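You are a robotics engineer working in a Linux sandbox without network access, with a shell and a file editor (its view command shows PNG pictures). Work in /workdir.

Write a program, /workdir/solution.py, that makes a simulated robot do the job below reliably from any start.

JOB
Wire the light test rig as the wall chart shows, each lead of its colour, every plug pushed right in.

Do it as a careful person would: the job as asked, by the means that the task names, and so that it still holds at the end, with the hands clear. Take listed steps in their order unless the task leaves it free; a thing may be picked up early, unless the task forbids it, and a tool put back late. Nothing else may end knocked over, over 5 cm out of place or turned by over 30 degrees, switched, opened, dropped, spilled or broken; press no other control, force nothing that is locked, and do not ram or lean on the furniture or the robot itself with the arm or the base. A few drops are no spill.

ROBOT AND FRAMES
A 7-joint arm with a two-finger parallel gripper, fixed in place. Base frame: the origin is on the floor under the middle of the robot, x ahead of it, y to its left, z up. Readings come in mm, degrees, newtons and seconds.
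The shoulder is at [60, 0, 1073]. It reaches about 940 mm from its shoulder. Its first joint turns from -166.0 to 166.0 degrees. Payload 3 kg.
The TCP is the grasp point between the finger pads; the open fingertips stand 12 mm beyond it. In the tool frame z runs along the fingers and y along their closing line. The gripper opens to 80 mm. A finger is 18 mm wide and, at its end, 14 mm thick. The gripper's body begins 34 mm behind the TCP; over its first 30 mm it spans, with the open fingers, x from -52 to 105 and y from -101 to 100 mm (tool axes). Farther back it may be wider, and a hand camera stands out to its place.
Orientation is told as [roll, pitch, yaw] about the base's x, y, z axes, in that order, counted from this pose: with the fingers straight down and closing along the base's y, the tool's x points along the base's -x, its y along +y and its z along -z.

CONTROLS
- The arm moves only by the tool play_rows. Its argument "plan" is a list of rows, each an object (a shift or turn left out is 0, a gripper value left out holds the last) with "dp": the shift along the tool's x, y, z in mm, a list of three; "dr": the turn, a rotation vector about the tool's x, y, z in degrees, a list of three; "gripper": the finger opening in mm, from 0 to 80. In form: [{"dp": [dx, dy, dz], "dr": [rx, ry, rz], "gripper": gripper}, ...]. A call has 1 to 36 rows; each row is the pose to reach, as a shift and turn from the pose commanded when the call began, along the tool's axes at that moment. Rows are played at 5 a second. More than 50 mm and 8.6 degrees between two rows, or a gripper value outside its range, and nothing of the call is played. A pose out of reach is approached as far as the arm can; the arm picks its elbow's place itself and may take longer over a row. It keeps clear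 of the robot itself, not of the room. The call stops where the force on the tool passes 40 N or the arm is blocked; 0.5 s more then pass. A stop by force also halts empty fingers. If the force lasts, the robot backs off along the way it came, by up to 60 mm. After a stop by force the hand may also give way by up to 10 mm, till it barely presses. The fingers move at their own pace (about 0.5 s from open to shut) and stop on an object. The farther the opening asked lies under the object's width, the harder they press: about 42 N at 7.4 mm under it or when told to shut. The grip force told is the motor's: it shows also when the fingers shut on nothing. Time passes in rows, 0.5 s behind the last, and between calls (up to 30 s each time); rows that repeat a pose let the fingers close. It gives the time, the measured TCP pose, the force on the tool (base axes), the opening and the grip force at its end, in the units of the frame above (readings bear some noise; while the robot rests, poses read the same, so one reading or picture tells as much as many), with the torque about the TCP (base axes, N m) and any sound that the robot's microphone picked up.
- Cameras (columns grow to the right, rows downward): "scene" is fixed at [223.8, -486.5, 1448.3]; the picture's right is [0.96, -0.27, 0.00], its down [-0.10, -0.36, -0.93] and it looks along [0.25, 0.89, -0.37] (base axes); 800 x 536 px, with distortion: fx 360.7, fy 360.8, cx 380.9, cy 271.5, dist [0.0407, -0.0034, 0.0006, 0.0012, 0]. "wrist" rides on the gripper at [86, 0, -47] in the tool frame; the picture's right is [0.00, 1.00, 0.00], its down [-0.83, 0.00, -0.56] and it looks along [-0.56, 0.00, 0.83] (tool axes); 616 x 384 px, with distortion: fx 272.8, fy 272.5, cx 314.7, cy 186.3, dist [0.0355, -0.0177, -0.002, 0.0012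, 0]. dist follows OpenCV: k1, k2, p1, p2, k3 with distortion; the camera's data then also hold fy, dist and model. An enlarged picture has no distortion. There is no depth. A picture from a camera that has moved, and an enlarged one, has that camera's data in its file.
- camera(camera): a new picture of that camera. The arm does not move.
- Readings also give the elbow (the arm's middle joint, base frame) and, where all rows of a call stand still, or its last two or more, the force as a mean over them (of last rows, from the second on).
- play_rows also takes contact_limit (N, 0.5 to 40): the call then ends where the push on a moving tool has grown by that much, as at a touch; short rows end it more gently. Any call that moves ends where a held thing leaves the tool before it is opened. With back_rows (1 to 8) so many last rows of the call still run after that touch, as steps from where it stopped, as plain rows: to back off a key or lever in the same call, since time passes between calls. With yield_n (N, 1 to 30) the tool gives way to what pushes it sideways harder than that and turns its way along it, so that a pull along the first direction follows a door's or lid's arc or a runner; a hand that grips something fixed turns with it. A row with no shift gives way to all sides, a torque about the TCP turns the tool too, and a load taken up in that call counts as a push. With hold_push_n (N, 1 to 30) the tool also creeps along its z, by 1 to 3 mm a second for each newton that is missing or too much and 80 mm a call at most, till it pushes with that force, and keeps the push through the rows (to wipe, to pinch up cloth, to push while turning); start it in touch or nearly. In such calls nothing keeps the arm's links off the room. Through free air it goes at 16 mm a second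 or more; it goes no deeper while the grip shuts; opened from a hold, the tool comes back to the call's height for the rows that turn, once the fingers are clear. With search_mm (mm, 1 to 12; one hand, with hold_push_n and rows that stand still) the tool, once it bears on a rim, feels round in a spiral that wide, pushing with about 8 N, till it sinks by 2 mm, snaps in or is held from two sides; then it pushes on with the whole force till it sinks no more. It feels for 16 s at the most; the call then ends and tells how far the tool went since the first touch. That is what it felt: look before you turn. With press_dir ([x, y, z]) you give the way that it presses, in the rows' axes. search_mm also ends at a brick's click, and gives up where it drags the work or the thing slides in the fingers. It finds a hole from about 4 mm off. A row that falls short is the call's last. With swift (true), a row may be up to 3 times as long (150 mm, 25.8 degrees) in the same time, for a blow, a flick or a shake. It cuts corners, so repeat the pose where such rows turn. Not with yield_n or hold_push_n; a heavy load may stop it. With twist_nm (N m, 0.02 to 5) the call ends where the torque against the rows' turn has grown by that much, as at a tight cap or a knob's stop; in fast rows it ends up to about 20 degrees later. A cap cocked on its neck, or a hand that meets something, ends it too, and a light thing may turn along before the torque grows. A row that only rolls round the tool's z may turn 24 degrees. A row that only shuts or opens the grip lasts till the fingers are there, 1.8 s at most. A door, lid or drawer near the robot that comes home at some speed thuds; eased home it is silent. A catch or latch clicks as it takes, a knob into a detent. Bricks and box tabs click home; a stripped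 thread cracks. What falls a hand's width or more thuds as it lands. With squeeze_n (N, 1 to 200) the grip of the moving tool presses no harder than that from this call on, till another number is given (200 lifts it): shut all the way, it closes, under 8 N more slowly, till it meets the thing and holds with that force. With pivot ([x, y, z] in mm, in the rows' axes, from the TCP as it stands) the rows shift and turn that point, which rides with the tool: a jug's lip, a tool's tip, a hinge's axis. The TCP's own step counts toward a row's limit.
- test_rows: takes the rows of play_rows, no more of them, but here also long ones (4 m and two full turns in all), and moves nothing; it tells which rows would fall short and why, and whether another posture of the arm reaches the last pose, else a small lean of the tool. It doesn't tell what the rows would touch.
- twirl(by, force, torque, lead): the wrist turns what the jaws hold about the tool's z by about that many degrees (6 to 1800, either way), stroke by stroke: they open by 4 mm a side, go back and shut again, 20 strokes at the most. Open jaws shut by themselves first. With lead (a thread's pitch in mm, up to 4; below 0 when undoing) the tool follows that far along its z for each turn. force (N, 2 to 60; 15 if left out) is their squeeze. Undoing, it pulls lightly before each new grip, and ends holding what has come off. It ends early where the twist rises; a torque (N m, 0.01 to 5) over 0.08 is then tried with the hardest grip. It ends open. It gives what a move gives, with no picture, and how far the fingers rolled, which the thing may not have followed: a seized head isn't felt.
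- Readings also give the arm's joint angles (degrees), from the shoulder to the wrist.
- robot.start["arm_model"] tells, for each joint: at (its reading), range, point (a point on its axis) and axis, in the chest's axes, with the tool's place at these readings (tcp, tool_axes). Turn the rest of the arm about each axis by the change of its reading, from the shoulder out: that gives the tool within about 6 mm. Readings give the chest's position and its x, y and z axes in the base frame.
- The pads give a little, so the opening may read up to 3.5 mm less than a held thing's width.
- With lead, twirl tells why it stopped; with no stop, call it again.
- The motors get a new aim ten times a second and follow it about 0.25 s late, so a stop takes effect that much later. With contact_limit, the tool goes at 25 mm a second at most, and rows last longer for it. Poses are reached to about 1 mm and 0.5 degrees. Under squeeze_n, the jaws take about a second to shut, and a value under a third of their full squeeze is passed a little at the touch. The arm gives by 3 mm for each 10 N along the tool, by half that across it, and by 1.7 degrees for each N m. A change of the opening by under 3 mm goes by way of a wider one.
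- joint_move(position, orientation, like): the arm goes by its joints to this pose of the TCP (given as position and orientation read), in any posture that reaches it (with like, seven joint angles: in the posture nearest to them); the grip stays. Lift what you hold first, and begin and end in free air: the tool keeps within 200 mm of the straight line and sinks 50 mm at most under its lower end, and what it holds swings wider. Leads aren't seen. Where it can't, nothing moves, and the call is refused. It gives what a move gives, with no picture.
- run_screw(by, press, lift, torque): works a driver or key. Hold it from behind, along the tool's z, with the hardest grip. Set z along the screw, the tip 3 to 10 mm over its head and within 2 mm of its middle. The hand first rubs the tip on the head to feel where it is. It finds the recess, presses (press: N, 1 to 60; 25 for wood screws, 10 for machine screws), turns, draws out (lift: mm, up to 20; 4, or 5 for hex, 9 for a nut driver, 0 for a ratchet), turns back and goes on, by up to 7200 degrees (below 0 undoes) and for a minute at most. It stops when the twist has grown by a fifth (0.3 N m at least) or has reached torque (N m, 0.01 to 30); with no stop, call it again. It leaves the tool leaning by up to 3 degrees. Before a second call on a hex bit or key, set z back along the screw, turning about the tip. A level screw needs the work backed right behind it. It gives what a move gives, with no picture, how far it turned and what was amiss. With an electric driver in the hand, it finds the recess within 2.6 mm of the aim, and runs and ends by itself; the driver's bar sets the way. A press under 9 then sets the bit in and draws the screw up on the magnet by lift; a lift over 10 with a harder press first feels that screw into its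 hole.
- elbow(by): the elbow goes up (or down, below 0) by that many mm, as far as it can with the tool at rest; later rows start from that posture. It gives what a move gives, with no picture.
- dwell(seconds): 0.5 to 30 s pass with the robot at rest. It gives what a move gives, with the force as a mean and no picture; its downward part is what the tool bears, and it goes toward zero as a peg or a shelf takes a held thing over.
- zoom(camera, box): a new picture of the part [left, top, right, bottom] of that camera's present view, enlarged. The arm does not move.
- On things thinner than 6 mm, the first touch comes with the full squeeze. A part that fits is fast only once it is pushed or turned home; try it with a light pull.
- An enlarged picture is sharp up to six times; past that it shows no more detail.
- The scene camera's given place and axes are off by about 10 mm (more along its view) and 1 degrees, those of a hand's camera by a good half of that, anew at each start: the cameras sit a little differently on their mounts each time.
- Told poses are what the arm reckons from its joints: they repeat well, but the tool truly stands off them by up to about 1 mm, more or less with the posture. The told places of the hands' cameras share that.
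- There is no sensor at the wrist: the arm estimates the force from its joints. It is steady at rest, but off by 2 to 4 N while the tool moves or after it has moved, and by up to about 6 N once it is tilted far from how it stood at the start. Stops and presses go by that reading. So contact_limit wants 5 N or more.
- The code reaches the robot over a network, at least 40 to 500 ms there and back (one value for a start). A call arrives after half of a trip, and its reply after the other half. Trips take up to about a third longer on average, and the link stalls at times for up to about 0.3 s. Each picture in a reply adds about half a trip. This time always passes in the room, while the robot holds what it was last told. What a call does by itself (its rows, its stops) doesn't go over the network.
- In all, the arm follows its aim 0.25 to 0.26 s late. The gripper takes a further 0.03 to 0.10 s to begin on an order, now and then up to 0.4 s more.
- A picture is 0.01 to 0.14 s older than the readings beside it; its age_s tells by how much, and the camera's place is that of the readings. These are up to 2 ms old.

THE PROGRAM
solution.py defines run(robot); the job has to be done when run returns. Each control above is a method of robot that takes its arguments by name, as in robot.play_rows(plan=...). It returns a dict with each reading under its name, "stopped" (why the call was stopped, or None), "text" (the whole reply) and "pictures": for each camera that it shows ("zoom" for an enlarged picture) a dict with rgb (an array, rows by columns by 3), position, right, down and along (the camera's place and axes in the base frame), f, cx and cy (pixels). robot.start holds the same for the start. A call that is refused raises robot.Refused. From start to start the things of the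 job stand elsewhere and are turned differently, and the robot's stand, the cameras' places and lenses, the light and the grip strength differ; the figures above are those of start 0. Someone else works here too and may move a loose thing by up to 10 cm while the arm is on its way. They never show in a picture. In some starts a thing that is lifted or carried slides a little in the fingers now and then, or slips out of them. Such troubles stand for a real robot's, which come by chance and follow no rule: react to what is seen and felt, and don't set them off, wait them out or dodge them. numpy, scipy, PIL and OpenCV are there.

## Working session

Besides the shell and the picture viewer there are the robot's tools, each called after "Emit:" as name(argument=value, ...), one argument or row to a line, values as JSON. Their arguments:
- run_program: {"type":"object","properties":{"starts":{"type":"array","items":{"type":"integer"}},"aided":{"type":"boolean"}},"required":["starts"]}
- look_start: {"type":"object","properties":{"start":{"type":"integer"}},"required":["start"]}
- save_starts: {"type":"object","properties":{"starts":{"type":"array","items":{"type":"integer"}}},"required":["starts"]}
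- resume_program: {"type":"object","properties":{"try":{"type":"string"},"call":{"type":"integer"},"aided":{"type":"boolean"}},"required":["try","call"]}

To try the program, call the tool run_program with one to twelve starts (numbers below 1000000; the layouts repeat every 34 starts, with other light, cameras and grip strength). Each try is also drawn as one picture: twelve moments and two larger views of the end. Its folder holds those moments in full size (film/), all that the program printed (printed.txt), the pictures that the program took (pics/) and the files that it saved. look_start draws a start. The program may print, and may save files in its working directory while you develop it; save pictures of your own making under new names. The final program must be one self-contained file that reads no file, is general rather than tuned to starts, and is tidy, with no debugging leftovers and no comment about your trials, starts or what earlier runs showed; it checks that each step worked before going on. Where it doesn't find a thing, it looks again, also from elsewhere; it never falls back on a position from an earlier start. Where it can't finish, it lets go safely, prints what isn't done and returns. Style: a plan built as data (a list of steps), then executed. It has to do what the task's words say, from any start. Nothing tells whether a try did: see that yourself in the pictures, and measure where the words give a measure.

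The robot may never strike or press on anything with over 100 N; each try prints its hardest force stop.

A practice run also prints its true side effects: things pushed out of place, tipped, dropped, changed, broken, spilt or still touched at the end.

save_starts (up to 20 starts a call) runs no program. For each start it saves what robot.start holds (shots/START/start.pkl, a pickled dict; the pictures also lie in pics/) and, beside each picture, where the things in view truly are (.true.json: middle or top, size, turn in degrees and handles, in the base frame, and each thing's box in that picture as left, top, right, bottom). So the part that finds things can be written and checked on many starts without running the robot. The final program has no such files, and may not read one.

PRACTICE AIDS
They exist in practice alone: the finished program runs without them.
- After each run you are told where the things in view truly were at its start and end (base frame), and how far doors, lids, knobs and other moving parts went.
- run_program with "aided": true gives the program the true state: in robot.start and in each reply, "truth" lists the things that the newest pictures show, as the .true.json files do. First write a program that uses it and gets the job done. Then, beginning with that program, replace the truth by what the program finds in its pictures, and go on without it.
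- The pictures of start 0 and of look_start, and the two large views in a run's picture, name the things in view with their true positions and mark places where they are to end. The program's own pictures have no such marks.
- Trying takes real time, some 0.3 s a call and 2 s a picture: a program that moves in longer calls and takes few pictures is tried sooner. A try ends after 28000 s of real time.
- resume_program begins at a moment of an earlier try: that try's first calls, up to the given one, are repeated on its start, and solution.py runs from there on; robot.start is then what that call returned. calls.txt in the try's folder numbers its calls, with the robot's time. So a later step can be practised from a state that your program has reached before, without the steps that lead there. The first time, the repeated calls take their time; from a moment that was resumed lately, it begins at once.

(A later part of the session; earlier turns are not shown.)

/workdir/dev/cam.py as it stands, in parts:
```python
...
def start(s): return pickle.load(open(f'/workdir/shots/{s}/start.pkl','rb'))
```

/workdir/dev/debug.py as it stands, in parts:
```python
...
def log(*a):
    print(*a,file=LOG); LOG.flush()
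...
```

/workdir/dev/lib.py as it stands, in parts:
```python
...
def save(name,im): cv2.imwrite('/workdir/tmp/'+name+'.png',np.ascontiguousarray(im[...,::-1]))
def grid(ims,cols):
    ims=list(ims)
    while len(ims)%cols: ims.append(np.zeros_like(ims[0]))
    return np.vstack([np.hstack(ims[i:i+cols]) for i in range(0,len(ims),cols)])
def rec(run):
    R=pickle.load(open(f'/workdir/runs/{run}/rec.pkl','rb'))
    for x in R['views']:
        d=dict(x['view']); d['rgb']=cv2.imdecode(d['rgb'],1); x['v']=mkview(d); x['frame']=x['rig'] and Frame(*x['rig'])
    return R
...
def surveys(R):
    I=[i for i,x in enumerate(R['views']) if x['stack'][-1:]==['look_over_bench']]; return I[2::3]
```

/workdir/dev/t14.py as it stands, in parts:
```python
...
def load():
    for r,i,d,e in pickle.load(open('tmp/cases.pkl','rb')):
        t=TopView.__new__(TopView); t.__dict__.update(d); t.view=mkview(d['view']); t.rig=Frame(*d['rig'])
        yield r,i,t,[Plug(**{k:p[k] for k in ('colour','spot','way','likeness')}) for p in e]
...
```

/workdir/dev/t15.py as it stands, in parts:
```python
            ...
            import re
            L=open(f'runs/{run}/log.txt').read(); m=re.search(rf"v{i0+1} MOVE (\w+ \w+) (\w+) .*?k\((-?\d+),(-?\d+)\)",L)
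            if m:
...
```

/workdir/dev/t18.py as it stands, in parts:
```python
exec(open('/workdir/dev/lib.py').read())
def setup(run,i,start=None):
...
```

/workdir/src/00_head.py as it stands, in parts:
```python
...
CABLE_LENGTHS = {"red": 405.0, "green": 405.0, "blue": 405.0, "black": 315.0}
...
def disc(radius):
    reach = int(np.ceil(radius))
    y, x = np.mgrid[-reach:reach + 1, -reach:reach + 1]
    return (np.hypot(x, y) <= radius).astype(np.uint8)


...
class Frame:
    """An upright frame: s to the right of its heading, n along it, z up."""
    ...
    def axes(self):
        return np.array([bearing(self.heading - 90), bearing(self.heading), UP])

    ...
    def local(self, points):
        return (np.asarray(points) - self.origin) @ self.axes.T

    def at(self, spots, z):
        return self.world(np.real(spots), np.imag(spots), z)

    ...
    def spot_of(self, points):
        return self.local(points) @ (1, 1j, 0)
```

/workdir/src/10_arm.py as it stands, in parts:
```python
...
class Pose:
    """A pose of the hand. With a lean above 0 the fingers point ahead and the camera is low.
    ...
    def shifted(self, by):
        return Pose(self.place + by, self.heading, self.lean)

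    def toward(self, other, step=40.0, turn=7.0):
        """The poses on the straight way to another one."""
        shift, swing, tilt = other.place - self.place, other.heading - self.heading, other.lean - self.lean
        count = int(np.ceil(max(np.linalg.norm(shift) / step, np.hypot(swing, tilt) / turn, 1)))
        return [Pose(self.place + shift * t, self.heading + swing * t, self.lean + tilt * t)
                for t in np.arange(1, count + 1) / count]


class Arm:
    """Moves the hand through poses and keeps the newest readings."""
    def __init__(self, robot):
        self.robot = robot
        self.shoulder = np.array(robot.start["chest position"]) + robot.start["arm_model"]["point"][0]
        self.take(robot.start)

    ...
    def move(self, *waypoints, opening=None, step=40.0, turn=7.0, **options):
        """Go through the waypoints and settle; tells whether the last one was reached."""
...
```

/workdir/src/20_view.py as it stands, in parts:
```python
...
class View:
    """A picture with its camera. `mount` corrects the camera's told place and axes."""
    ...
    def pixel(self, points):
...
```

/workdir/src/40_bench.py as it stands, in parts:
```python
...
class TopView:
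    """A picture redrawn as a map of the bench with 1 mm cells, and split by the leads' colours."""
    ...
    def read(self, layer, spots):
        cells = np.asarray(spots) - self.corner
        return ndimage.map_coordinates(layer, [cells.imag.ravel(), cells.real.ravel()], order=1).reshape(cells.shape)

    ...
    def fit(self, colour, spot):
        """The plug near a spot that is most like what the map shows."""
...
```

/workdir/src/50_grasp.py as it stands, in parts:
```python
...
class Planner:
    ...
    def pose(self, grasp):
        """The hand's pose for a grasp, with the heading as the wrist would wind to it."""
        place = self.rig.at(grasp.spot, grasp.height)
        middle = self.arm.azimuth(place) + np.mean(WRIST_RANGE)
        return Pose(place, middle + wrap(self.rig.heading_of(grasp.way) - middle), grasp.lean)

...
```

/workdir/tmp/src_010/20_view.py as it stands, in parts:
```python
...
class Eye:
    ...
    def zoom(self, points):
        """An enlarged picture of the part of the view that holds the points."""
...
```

View /workdir/tmp/a.png

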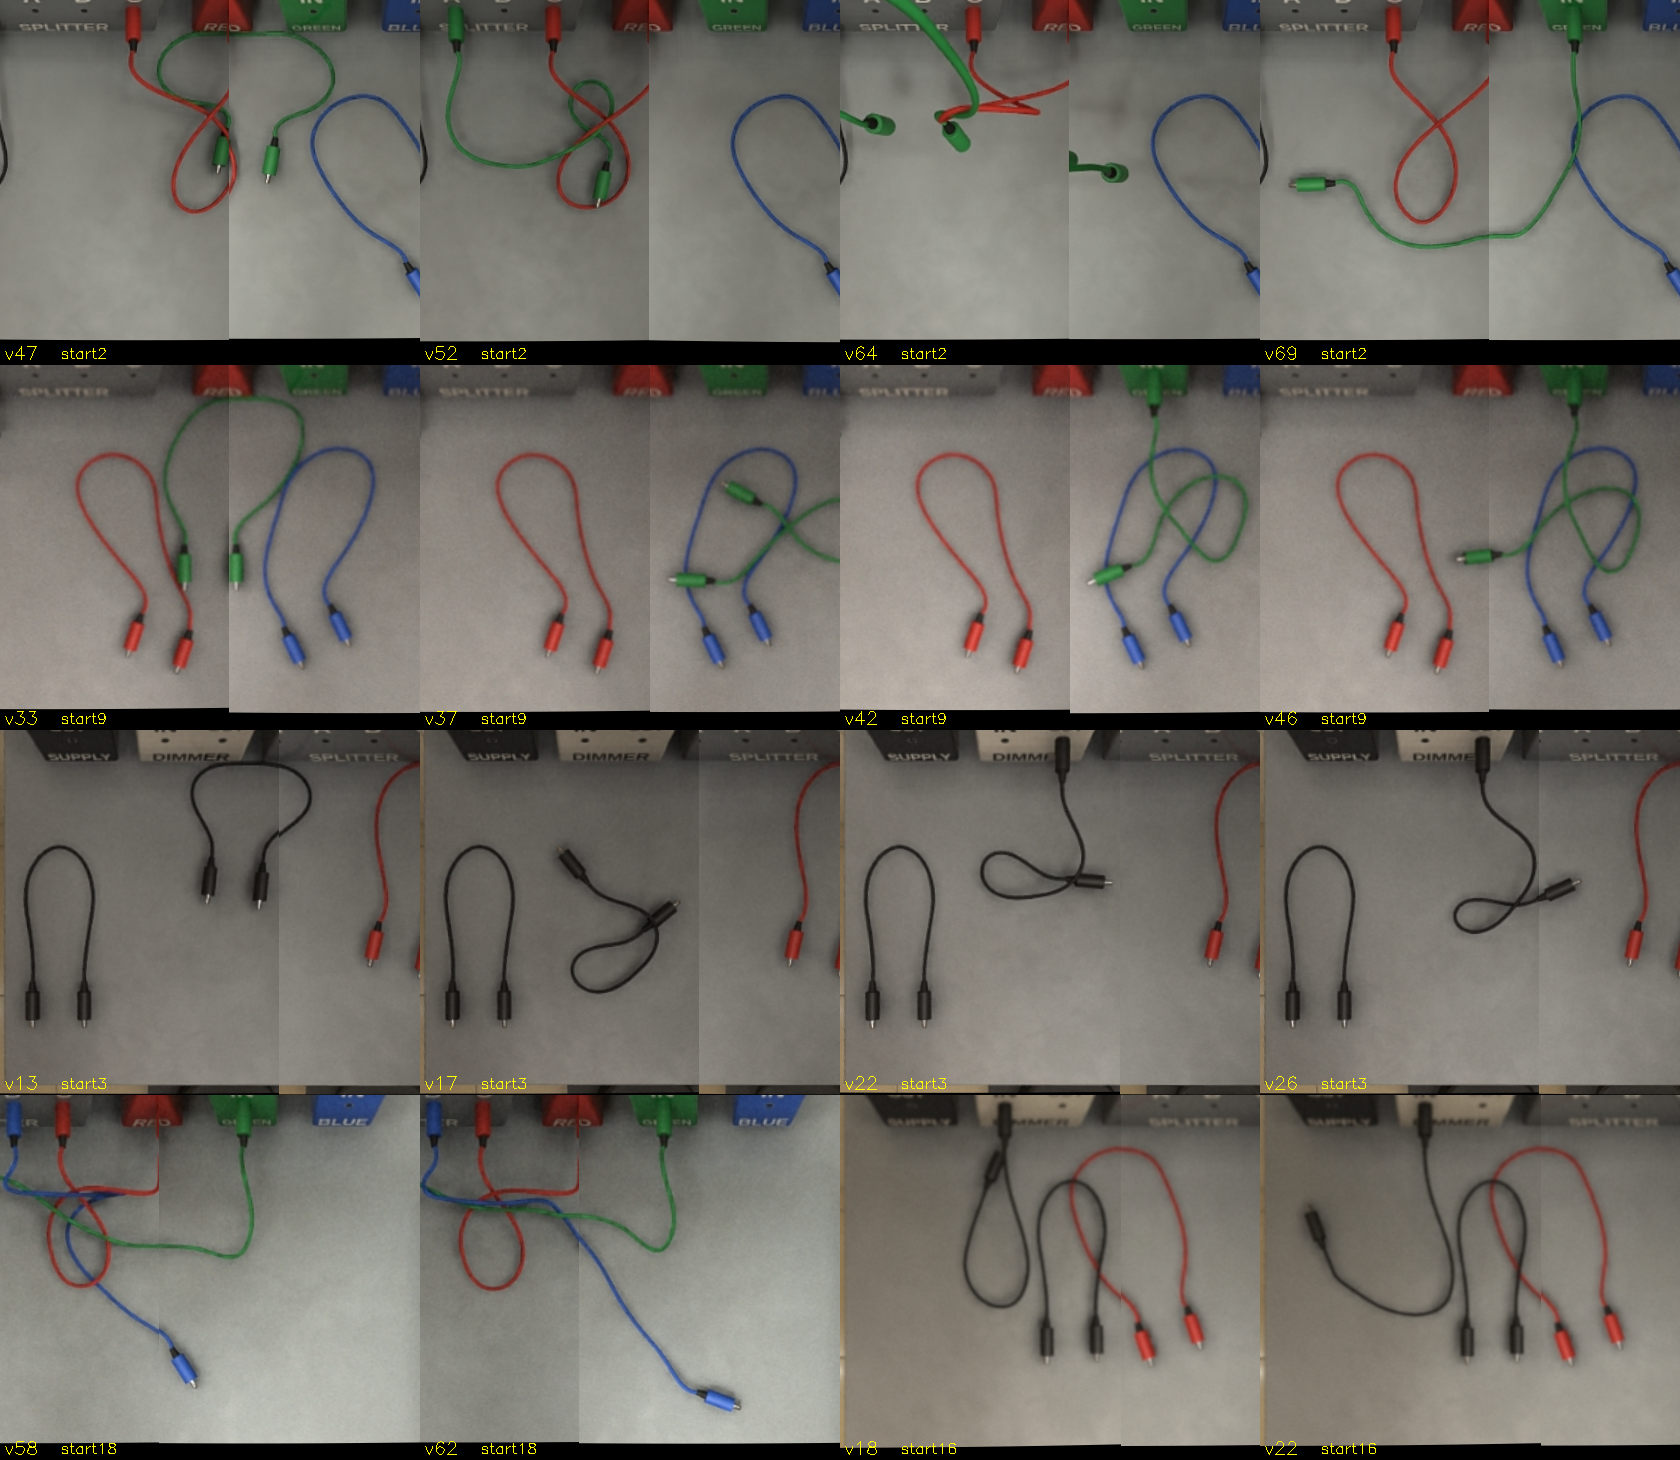

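```bash
cd /workdir && cat > dev/t21.py <<'E'
import re,glob,sys
for f in sorted(sum((glob.glob(f'runs/{a}_start*/log.txt') for a in sys.argv[1:]),[])):
    out=[]
    for l in open(f):
        m=re.match(r'  v\d+ MOVE (\w+ \w+) (PLUG|SHIFT) cost ([\d.]+) swing (-?\d+) (\w)\((-?\d+),(-?\d+)\)@(-?\d+) f(-?1) \((-?\d+),(-?\d+)\)',l)
        if m:
            tug=abs(complex(int(m[10]),int(m[11])))>24
            t='P' if m[2]=='PLUG' else 'T' if tug else 'S'
            out.append(m[5]+t+(f"[{m[7]}@{m[8]}]" if t!='P' or int(m[7])>-95 else ''))
        if l.startswith('TROUBLE') and 'in wire' not in l: out.append('!')
        if "pop" in l and 'TEXT' not in l: out.append('POP')
        if "thud" in l and 'TEXT' not in l: out.append('THUD')
    print(f.split('/')[1],' '.join(out[:34]))
E
python dev/t21.py 010 012
```

```text
010_start0 kP kP kP kP rP rS[-167@-117] rP ! rP gP gS[-121@-167] gP bS[-105@156] bS[-164@132] bS[-204@122] bP bS[-174@107] bS[-145@83] bS[-112@69] ! ! bS[-131@75] bS[-131@76] bP
010_start1 kP kP kP kP rP rS[-135@-150] rP gP gP bP bP
010_start12 kP kP kP kP rP rP gP gP bP bP
010_start14 kP kP rS[-125@159] rP rP kP kP gP gP bP bP
010_start15 kP kP rS[-141@-156] rP rP kP kP gP ! ! ! ! ! ! ! ! ! ! ! ! ! ! ! ! ! ! ! ! ! ! ! ! ! !
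010_start2 kP kP kP kP rP rS[-167@-178] rS[-189@-61] rP ! rP ! ! ! gS[-130@172] gP ! ! ! bS[-253@-150] bP bP ! ! ! ! ! ! ! ! ! ! ! ! !
010_start26 gS[-132@-146] gP gP rS[-144@-144] rP rP kP kP kP kP bS[-262@-159] bP bP
010_start33 kP kS[-113@51] kP kP kS[-274@165] kP rP rP gP gP bP bP
010_start6 kP kP kP kP gP gP rP rP bP bS[-121@-99] bP
010_start7 kS[-192@180] kP kP kP kS[-236@-162] kP gP gP rP rP bS[-164@-148] bP bP
012_start10 kP kP kP kP gP gP rP rP bP bS[-132@173] bP
012_start11 kP kT[-233@-146] kP POP kT[-233@154] ! kT[-234@154] kP kP ! kP kT[-42@76] ! kT[-16@30] POP THUD kP ! kP ! kP kP[-94@30] POP POP gS[-200@-149] gP gS[-185@-145] gP rP rP bP bS[-220@-116] bP kT[-49@135]
012_start13 kP kP kP kP rP rP ! gP gP bP bP
012_start15 kP kP rS[-141@-156] rP rP kP kP gP gP bP bP
012_start16 kP kT[-40@-23] kP kP kP rP rP bS[-125@-142] bP bS[-161@-118] bP gP gP
012_start17 kP kP kP kP gP gP rP rP bP bP
012_start18 kP kP kP kP rP rP gP gP bP bS[-243@-149] THUD ! bP
012_start2 kP kP kP kP rS[-185@-158] rP rP gP gT[-156@167] ! gT[-156@166] ! gT[-156@166] POP gP gP bS[-252@-150] bP bP
012_start3 kS[-123@174] kP kS[-121@-95] kP kP kP rP rS[-192@121] rP gP gP bS[-218@161] bP bP
012_start5 kP kP kP kS[-113@113] kP gP ! gS[-217@71] gS[-208@125] gS[-181@168] gT[-147@-102] ! gT[-146@-101] ! gS[-85@-166] rP rS[-155@-150] rP bS[-136@126] bP bP ! bP ! gS[-99@-132] !
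012_start8 kP kP kP kP gP gP rP rP bP bP
012_start9 kP kP kP kP gT[-173@179] gP gT[-181@112] gP rP rP bP bP
```

```bash
cd /workdir && python - <<'E'
exec(open('/workdir/dev/lib.py').read())
import re
ims=[]
for run,I in (('012_start11',(15,24,40,45,50,63,68,73)),('012_start5',(39,72,95,100)),('010_start0',()),('010_start2',())):
    R=rec(run); L=open(f'runs/{run}/log.txt').read()
    H={int(m[1]):m[2] for m in re.finditer(r'HELD v(\d+) \[\((.*?)\)\]',L)}
    if not I: I=[i for i in H if re.search(r', 6\d\)',H[i])]+[list(H)[0]]
    for i in I:
        im=cv2.resize(R['views'][i]['v'].rgb,(462,288)); im=(255*(im/255.)**0.6).astype(np.uint8)
        cv2.putText(im,H[i],(4,18),0,.55,(255,255,0),1); ims.append(im)
save('a',grid(ims,4))
E
```

```text
(no output)
```

View /workdir/tmp/a.png

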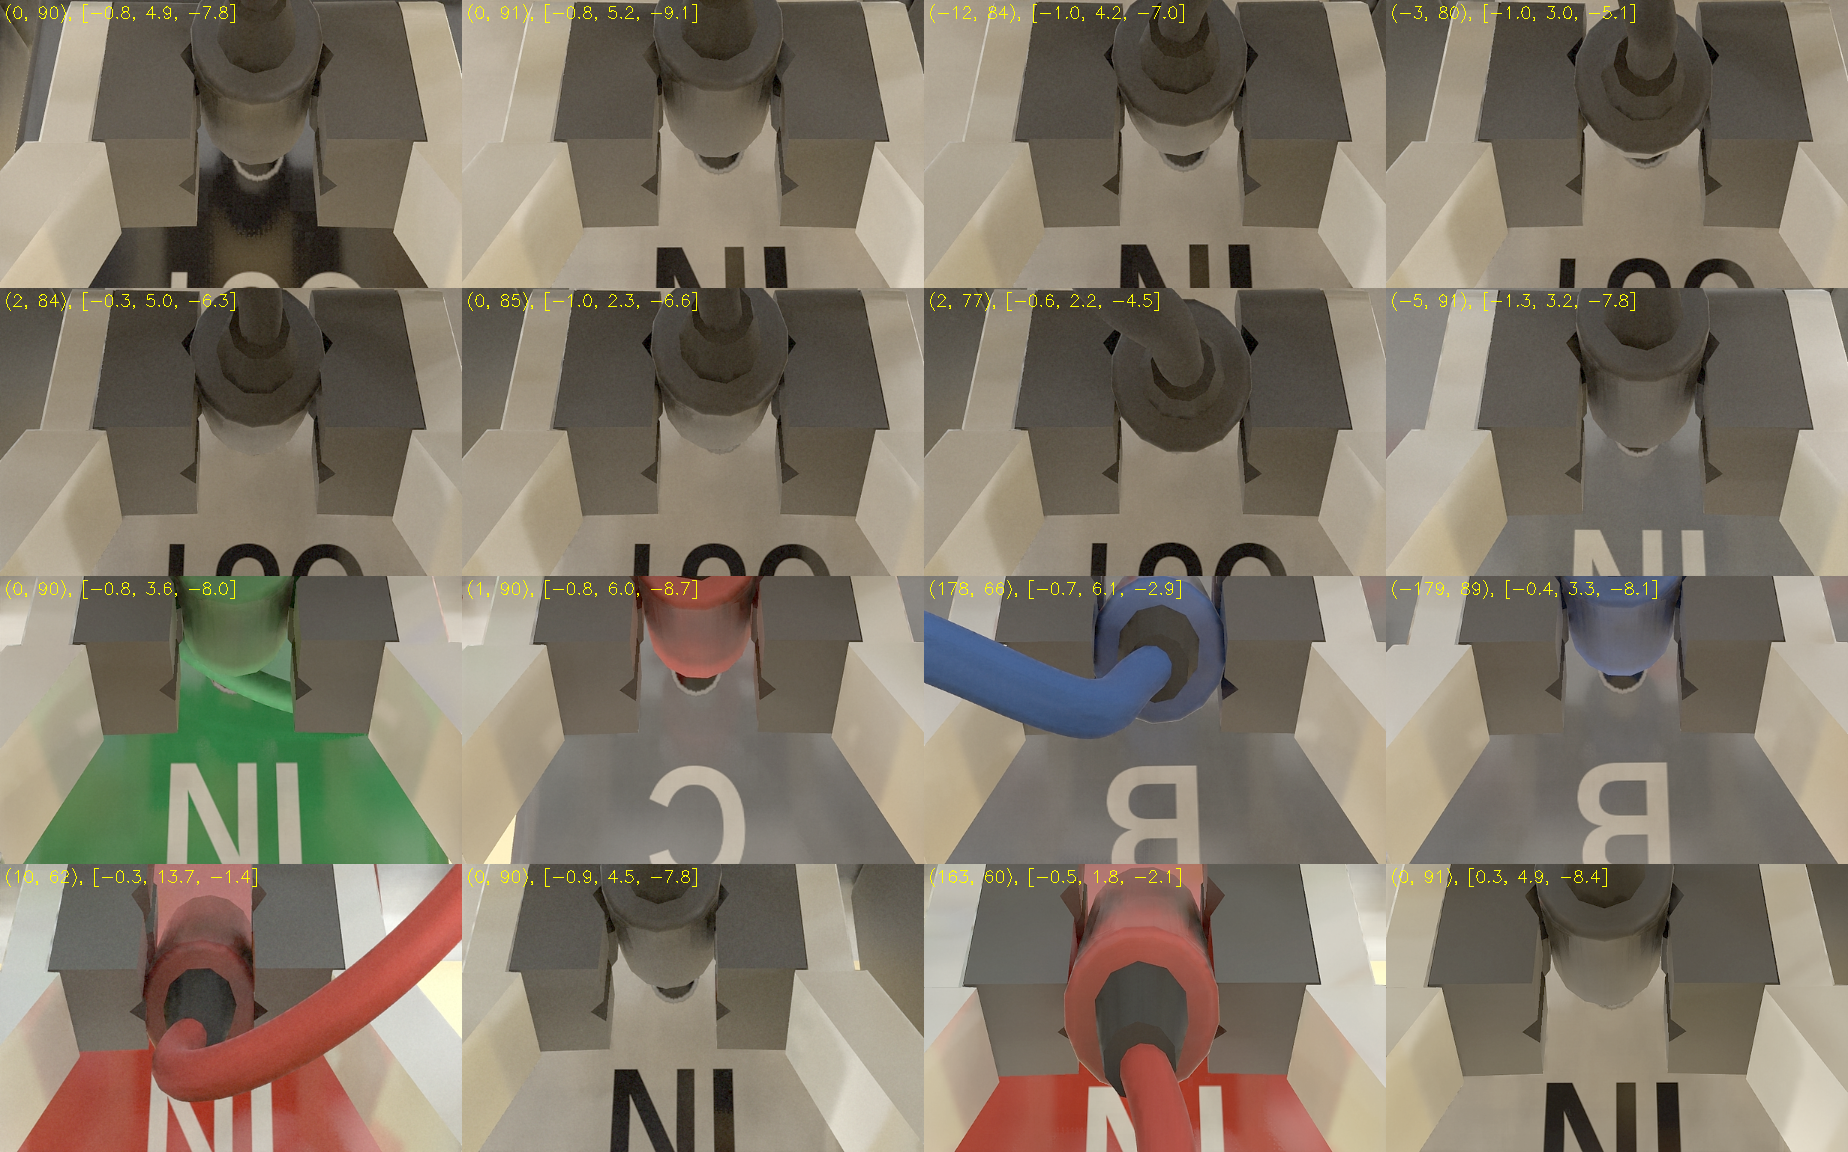

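```bash
cd /workdir && grep CARRY_Z tmp/src_009/60_job.py | head -2; for a in "012_start5 95" "010_start2 x" "010_start0 x"; do set -- $a; echo == $1; grep -B9 -E "HELD v[0-9]+ \[\(\(-?[0-9]+, 6[0-9]\)" runs/$1/log.txt | cut -c1-140 | grep -vE "contact_limit|play4"; done; grep -B9 "HELD v68" runs/012_start11/log.txt | cut -c1-140 | grep -vE "contact_limit|play4"; cat > dev/carrywatch.py <<'E'

import pickle,re
def run(robot):
    RUN,GOAL,HERE,ANCHOR,COL=ARGS
    R=pickle.load(open(f'/workdir/runs/{RUN}/rec.pkl','rb')) if 0 else None
    rig=Frame(np.array(RIG[0]),RIG[1])
    robot.start['arm_model']={'point':[[60,0,0]]}
    arm=Arm(robot); start=arm.pose
    goal=Pose(rig.at(complex(GOAL,-83.5),50),rig.heading,16); home=Pose(rig.at(complex(GOAL,-18.5),50),rig.heading,16)
    here,there=rig.spot_of(start.place),rig.spot_of(goal.place)
    def within(spot):
        reach=max(CABLE_LENGTHS[COL]-100,abs(there-ANCHOR)); return ANCHOR+(spot-ANCHOR)*min(1,reach/abs(spot-ANCHOR))
    middle=within(complex((here+there).real/2,min((here+there).imag/2,-170)))
    W=[replace(start,place=rig.at(within(here),115)),Pose(rig.at(middle,115),start.heading+.7*(goal.heading-start.heading),16),replace(goal,place=rig.at(there,115))]
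    W=[W[0],W[0].toward(W[1],1e3,abs(W[1].heading-W[0].heading)/1.9)[0],W[1],W[2],home.shifted(-22*rig.axes[1])]
    sc=View(robot.camera(camera='scene')['pictures']['scene']); ims=[]
    def snap():
        c=sc.pixel(arm.pose.place); b=[int(c[0]-75),int(c[1]-55),int(c[0]+75),int(c[1]+45)]
        ims.append(cv2.resize(robot.zoom(camera='scene',box=b)['pictures']['zoom']['rgb'],(600,400)))
    snap()
    for w in W: arm.move(w,step=25); snap()
    cv2.imwrite('watch.png',np.vstack([np.hstack(ims[:3]),np.hstack(ims[3:])])[...,::-1])
E
grep RIG runs/010_start2/log.txt runs/010_start0/log.txt runs/012_start5/log.txt runs/012_start11/log.txt | cut -c1-150
```

```text
== 012_start5
   #365 t809 look_closer play3  at 44.1,-251.6,166.6 w79.9 f[-0.  1.  1.] q[  25   -4   18  154   -1   22 -167]  
  v94 MOVE splitter B PLUG cost 0.00 swing -170 b(57,-194)@170 f1 (-6,0) a0 k0 g6
   #367 t812 pick play10  at 58.7,-187.9,38.5 w26.2 f[-0.  0.  0.] q[  25   30   14  124   -9   43 -168]  
   #370 t819 pick play7  at 58.0,-188.3,46.7 w13.3 f[-0.  1. -1.] q[  25   29   15  124   -9   44 -168]  
   #371 t825 insert/carry play27  at -37.7,-95.0,115.0 w13.3 f[ 1.  0. -0.] q[ 66  24 -13 128  19  13 -15]  
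   #372 t826 insert/carry play3  at -43.2,-83.0,115.6 w13.3 f[ 2. -1. -1.] q[ 70  26 -17 126  18  14  -6]  
   #373 t829 insert play8  at -44.2,-41.1,49.4 w13.3 f[-0.  1.  1.] q[ 64  39 -12 114  21  13  -8]  
   HELD v95 [((178, 66), [-0.7, 6.1, -2.9])]
== 010_start2
MOVE red IN PLUG cost 0.00 swing 31 r(169,-200)@-31 f1 (-6,0) a0 k0 g6
   #167 t354 look_closer play14  at 200.4,-147.9,168.4 w69.9 f[-0.  1. -1.] q[ 68  13 -38 130  14  49   6]  
  v47 MOVE red IN PLUG cost 0.00 swing 27 r(170,-198)@-27 f1 (-6,0) a0 k0 g6
   #169 t357 pick play10  at 167.4,-203.7,38.7 w25.9 f[-1.  0. -2.] q[ 48  23 -13 154   0 -12  19]  
   #172 t363 pick play7  at 167.4,-203.4,46.8 w13.2 f[-0. -1. -1.] q[ 48  22 -13 154   0 -11  18]  
   #173 t366 insert/carry play12  at 91.7,-83.5,114.5 w13.2 f[-0.  1. -1.] q[ 45  19  -1 137   7   9  -8]  
   #174 t369 insert play8  at 92.9,-40.5,49.8 w13.2 f[-1.  1. -1.] q[ 44  33   0 126   7   5  -8]  
   HELD v48 [((163, 60), [-0.5, 1.8, -2.1])]
== 010_start0
MOVE red IN PLUG cost 0.00 swing 53 r(-10,-132)@-53 f1 (-6,0) a0 k0 g6
   #155 t376 look_closer play11  at 38.0,-94.5,167.1 w69.7 f[ 1. -0. -1.] q[ 70  16 -24 124  18  47  42]  
  v43 MOVE red IN PLUG cost 0.00 swing 53 r(-10,-132)@-53 f1 (-6,0) a0 k0 g6
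   #157 t379 pick play10  at -14.6,-135.4,37.9 w26.3 f[ 2.  1. -0.] q[ 86  30 -28 138 -10  10  80]  
   #160 t386 pick play7  at -14.4,-135.9,46.7 w12.6 f[ 1.  0. -1.] q[ 86  28 -28 138 -11  11  80]  
   #161 t390 insert/carry play16  at 92.2,-82.9,115.0 w12.4 f[2. 0. 1.] q[ 38  19   5 137  -3   8  -1]  
   #162 t393 insert play8  at 91.5,-40.5,49.2 w12.4 f[ 1. -0. -0.] q[ 40  33   2 126  -4   5   1]  
   HELD v44 [((10, 62), [-0.3, 13.7, -1.4])]
MOVE dimmer OUT PLUG cost 0.00 swing -14 k(-89,-117)@14 f1 (-6,0) a0 k0 g6
   #255 t614 look_closer play10  at -104.1,-59.7,167.0 w80.0 f[2. 1. 0.] q[ 40  35  24  94 -15  62  11]  
  v67 MOVE dimmer OUT PLUG cost 0.00 swing -13 k(-89,-117)@13 f1 (-6,0) a0 k0 g6
   #257 t618 pick play10  at -87.2,-123.0,38.6 w26.4 f[ 0. -0.  1.] q[ 49  34   7 126 -34   5  30]  
   #260 t625 pick play7  at -87.3,-123.0,47.1 w13.3 f[-1.  3. -1.] q[ 46  33  10 126 -36   7  31]  
   #261 t628 insert/carry play13  at -203.3,-83.7,114.6 w13.3 f[ 0. -1.  0.] q[ 58  33  12 112 -31  24  49]  
   #262 t631 insert play8  at -204.3,-40.6,50.0 w13.3 f[-0. -1.  1.] q[ 59  46  10  99 -32  24  48]  
   HELD v68 [((2, 77), [-0.6, 2.2, -4.5])]
runs/010_start2/log.txt:RIG Frame(origin=array([460.04771299, 500.73847004, 740.2944623 ]), heading=np.float64(44.98421884629063)) [ 1.22  4.09  6.54 
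runs/010_start0/log.txt:RIG Frame(origin=array([459.48077522, 500.46402666, 740.19313785]), heading=np.float64(44.97931353702237)) [ 4.94 -0.54 -6.08 
runs/012_start5/log.txt:RIG Frame(origin=array([530.51880774, 501.94342004, 740.4914767 ]), heading=np.float64(44.94481200978921)) [ 0.22  7.02  0.37 
runs/012_start11/log.txt:RIG Frame(origin=array([495.96050901, 536.0867384 , 740.49144423]), heading=np.float64(44.94184817988074)) [-0.9   1.71  1.67
```

```bash
cd /workdir && cat > dev/t22.py <<'E'
exec(open('/workdir/dev/lib.py').read())
import re
rows=[]
for f in sorted(sum((glob.glob(f'runs/{a}_start*/log.txt') for a in sys.argv[1:]),[])):
    run=f.split('/')[1]; R=pickle.load(open(f'runs/{run}/rec.pkl','rb')); cur=None
    for l in open(f):
        m=re.match(r'  v(\d+) MOVE .* (\w)\((-?\d+),(-?\d+)\)@(-?\d+) f',l)
        if m:
            x=R['views'][int(m[1])]; rig=Frame(*x['rig']); spot=complex(int(m[3]),int(m[4]))
            T=[t for t in x['truth'] if 'plug' in t['name']]
            t=min(T,key=lambda t:abs(rig.spot_of(t['centre'])-spot))
            cur=dict(run=run,v=int(m[1]),z=round(float(rig.local(t['centre'])[2]),1),tilt0=t.get('tilt'),err=round(abs(rig.spot_of(t['centre'])-spot),1)); rows.append(cur)
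        m=re.search(r' pick play4 .* w([\d.]+)',l)
        if m and cur and 'w' not in cur: cur['w']=float(m[1])
        m=re.search(r'HELD v\d+ \[\(\((-?\d+), (\d+)\)',l)
        if m and cur: cur['tilt']=int(m[2])
        if 'hold_push_n' in l and cur and 'TEXT' not in l: cur['snap']='snap' in l
print(len(rows))
for r in rows:
    if abs(r['tilt0']-90)>3 or abs(r.get('tilt',90)-90)>4 or r['z']>8.6: print(r)
E
python dev/t22.py 010 012
```

```text
303
{'run': '010_start0', 'v': 43, 'z': 6.8, 'tilt0': 90, 'err': np.float64(1.3), 'w': 12.6, 'tilt': 62, 'snap': False}
{'run': '010_start12', 'v': 19, 'z': 7.6, 'tilt0': 84, 'err': np.float64(0.8), 'w': 13.2, 'tilt': 84, 'snap': True}
{'run': '010_start2', 'v': 43, 'z': 12.7, 'tilt0': 60, 'err': np.float64(4.9), 'w': 12.7}
{'run': '010_start2', 'v': 47, 'z': 12.7, 'tilt0': 60, 'err': np.float64(3.2), 'w': 13.2, 'tilt': 60, 'snap': False}
{'run': '010_start6', 'v': 19, 'z': 7.7, 'tilt0': 85, 'err': np.float64(1.4), 'w': 12.9, 'tilt': 85, 'snap': True}
{'run': '010_start7', 'v': 37, 'z': 6.4, 'tilt0': 84, 'err': np.float64(1.7), 'w': 13.0, 'tilt': 85, 'snap': True}
{'run': '012_start11', 'v': 31, 'z': 7.5, 'tilt0': 85, 'err': np.float64(0.9)}
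{'run': '012_start11', 'v': 35, 'z': 7.5, 'tilt0': 86, 'err': np.float64(0.5), 'w': 2.9}
{'run': '012_start11', 'v': 39, 'z': 7.5, 'tilt0': 85, 'err': np.float64(2.2), 'w': 13.0, 'tilt': 84, 'snap': True}
{'run': '012_start11', 'v': 44, 'z': 9.5, 'tilt0': 80, 'err': np.float64(3.8), 'w': 12.8, 'tilt': 80, 'snap': False}
{'run': '012_start11', 'v': 49, 'z': 7.5, 'tilt0': 84, 'err': np.float64(2.9), 'w': 12.8, 'tilt': 84, 'snap': True}
{'run': '012_start11', 'v': 54, 'z': 12.5, 'tilt0': 61, 'err': np.float64(4.0), 'w': 1.4}
{'run': '012_start11', 'v': 58, 'z': 12.5, 'tilt0': 61, 'err': np.float64(9.7), 'w': 2.6}
{'run': '012_start11', 'v': 62, 'z': 7.5, 'tilt0': 85, 'err': np.float64(3.5), 'w': 13.0, 'tilt': 85, 'snap': False}
{'run': '012_start11', 'v': 67, 'z': 9.5, 'tilt0': 77, 'err': np.float64(3.3), 'w': 13.3, 'tilt': 77, 'snap': False}
{'run': '012_start11', 'v': 95, 'z': 8.5, 'tilt0': 83, 'err': np.float64(1.4), 'w': 12.8, 'tilt': 84, 'snap': True}
{'run': '012_start16', 'v': 33, 'z': 7.5, 'tilt0': 85, 'err': np.float64(1.8), 'w': 12.8, 'tilt': 86, 'snap': True}
{'run': '012_start17', 'v': 29, 'z': 7.9, 'tilt0': 86, 'err': np.float64(3.3), 'w': 12.9, 'tilt': 86, 'snap': True}
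{'run': '012_start17', 'v': 49, 'z': 6.9, 'tilt0': 90, 'err': np.float64(1.0), 'w': 12.9, 'tilt': 95, 'snap': True}
{'run': '012_start5', 'v': 29, 'z': 8.5, 'tilt0': 83, 'err': np.float64(2.1), 'w': 13.3}
{'run': '012_start5', 'v': 55, 'z': 7.5, 'tilt0': 96, 'err': np.float64(1.3), 'w': 0.0}
{'run': '012_start5', 'v': 59, 'z': 7.5, 'tilt0': 96, 'err': np.float64(1.7), 'w': 3.1}
{'run': '012_start5', 'v': 94, 'z': 11.5, 'tilt0': 67, 'err': np.float64(2.9), 'w': 13.3, 'tilt': 66, 'snap': False}
{'run': '012_start9', 'v': 43, 'z': 8.7, 'tilt0': 101, 'err': np.float64(2.9), 'w': 2.6}
```

```bash
cd /workdir && cat > dev/t23.py <<'E'
exec(open('/workdir/dev/lib.py').read())
def axis(top,p):
    """slope of the paint's middle line"""
    for _ in range(2):
        a,b=np.meshgrid(np.arange(-9,9.1,1.),np.arange(-11,11.1,.5),indexing='ij')
        w=np.clip(top.read(top.paint[p.colour],p.spot+p.way*(a+1j*b))*1.5-.25,0,1)
        k,c=np.polyfit(a[:,0],(w*b).sum(1)/(w.sum(1)+1e-6),1)
        p=replace(p,spot=p.spot+1j*c*p.way,way=p.way*np.exp(1j*k))
    return p
out=[]
for run in sys.argv[1:]:
    R=rec(run)
    for i,x in enumerate(R['views']):
        close=x['stack'][-1:]==['look_closer']
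        if not(close or (x['stack'][-1:]==['look_over_bench'] and 11<=i<=13)): continue
        rig=x['frame']; top=TopView(x['v'],rig)
        for t in x['truth']:
            if 'plug' not in t['name'] or abs(t['tilt']-90)>1: continue
            s=rig.spot_of(t['centre'])
            if rig.local(t['centre'])[2]>8 or top.read(cv2.erode(top.seen,disc(30)),np.array([s]))[0]<1: continue
            p=top.fit(t['name'].split()[0],s)
            if p.likeness<1.0: continue
            q=axis(top,p); e=lambda p:(np.angle(p.way/1j,deg=True)-(t['yaw']+90-rig.heading)+90)%180-90
            o=(s-top.nadir)/p.way
            out.append((close,p.colour=='black',abs(o.imag),abs(o.real),e(p),e(q),p.likeness))
out=np.array(out,float)
for close in (1,0):
  for k in (0,1):
    for lo,hi in ((0,30),(30,100),(100,180),(180,300)):
        m=(out[:,0]==close)&(out[:,1]==k)&(out[:,2]>=lo)&(out[:,2]<hi)&(out[:,3]<130)
        if m.sum()>2: print('close' if close else 'survey','black' if k else 'colour',lo,hi,m.sum(),'fit sd %.1f max %.1f | axis sd %.1f max %.1f p90 %.1f'%(out[m,4].std(),abs(out[m,4]).max(),out[m,5].std(),abs(out[m,5]).max(),np.percentile(abs(out[m,5]),90)))
E
python dev/t23.py 012_start{2,3,8,9,10,13,15,16,17,18}
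```

```text
close colour 0 30 75 fit sd 2.0 max 4.1 | axis sd 0.6 max 3.6 p90 0.6
close colour 30 100 34 fit sd 2.2 max 5.0 | axis sd 1.6 max 9.4 p90 0.7
close colour 100 180 19 fit sd 2.0 max 6.1 | axis sd 0.6 max 1.5 p90 0.9
close colour 180 300 18 fit sd 5.2 max 12.0 | axis sd 0.6 max 1.5 p90 1.2
close black 0 30 39 fit sd 0.7 max 1.1 | axis sd 1.0 max 4.8 p90 1.1
close black 30 100 24 fit sd 1.0 max 2.9 | axis sd 1.0 max 2.8 p90 1.6
close black 100 180 5 fit sd 4.3 max 9.0 | axis sd 6.1 max 10.7 p90 8.7
survey colour 0 30 15 fit sd 2.0 max 3.0 | axis sd 0.6 max 1.1 p90 0.9
survey colour 30 100 35 fit sd 1.8 max 4.0 | axis sd 0.5 max 1.6 p90 0.8
survey colour 100 180 30 fit sd 2.7 max 5.0 | axis sd 0.5 max 1.4 p90 1.0
survey colour 180 300 38 fit sd 3.5 max 7.0 | axis sd 0.5 max 1.3 p90 0.8
survey black 0 30 9 fit sd 0.4 max 1.0 | axis sd 0.5 max 1.3 p90 0.9
survey black 30 100 28 fit sd 0.6 max 1.1 | axis sd 0.9 max 2.9 p90 1.3
survey black 100 180 19 fit sd 1.3 max 3.1 | axis sd 1.2 max 2.8 p90 2.5
survey black 180 300 9 fit sd 1.7 max 5.9 | axis sd 1.6 max 2.4 p90 2.3
```

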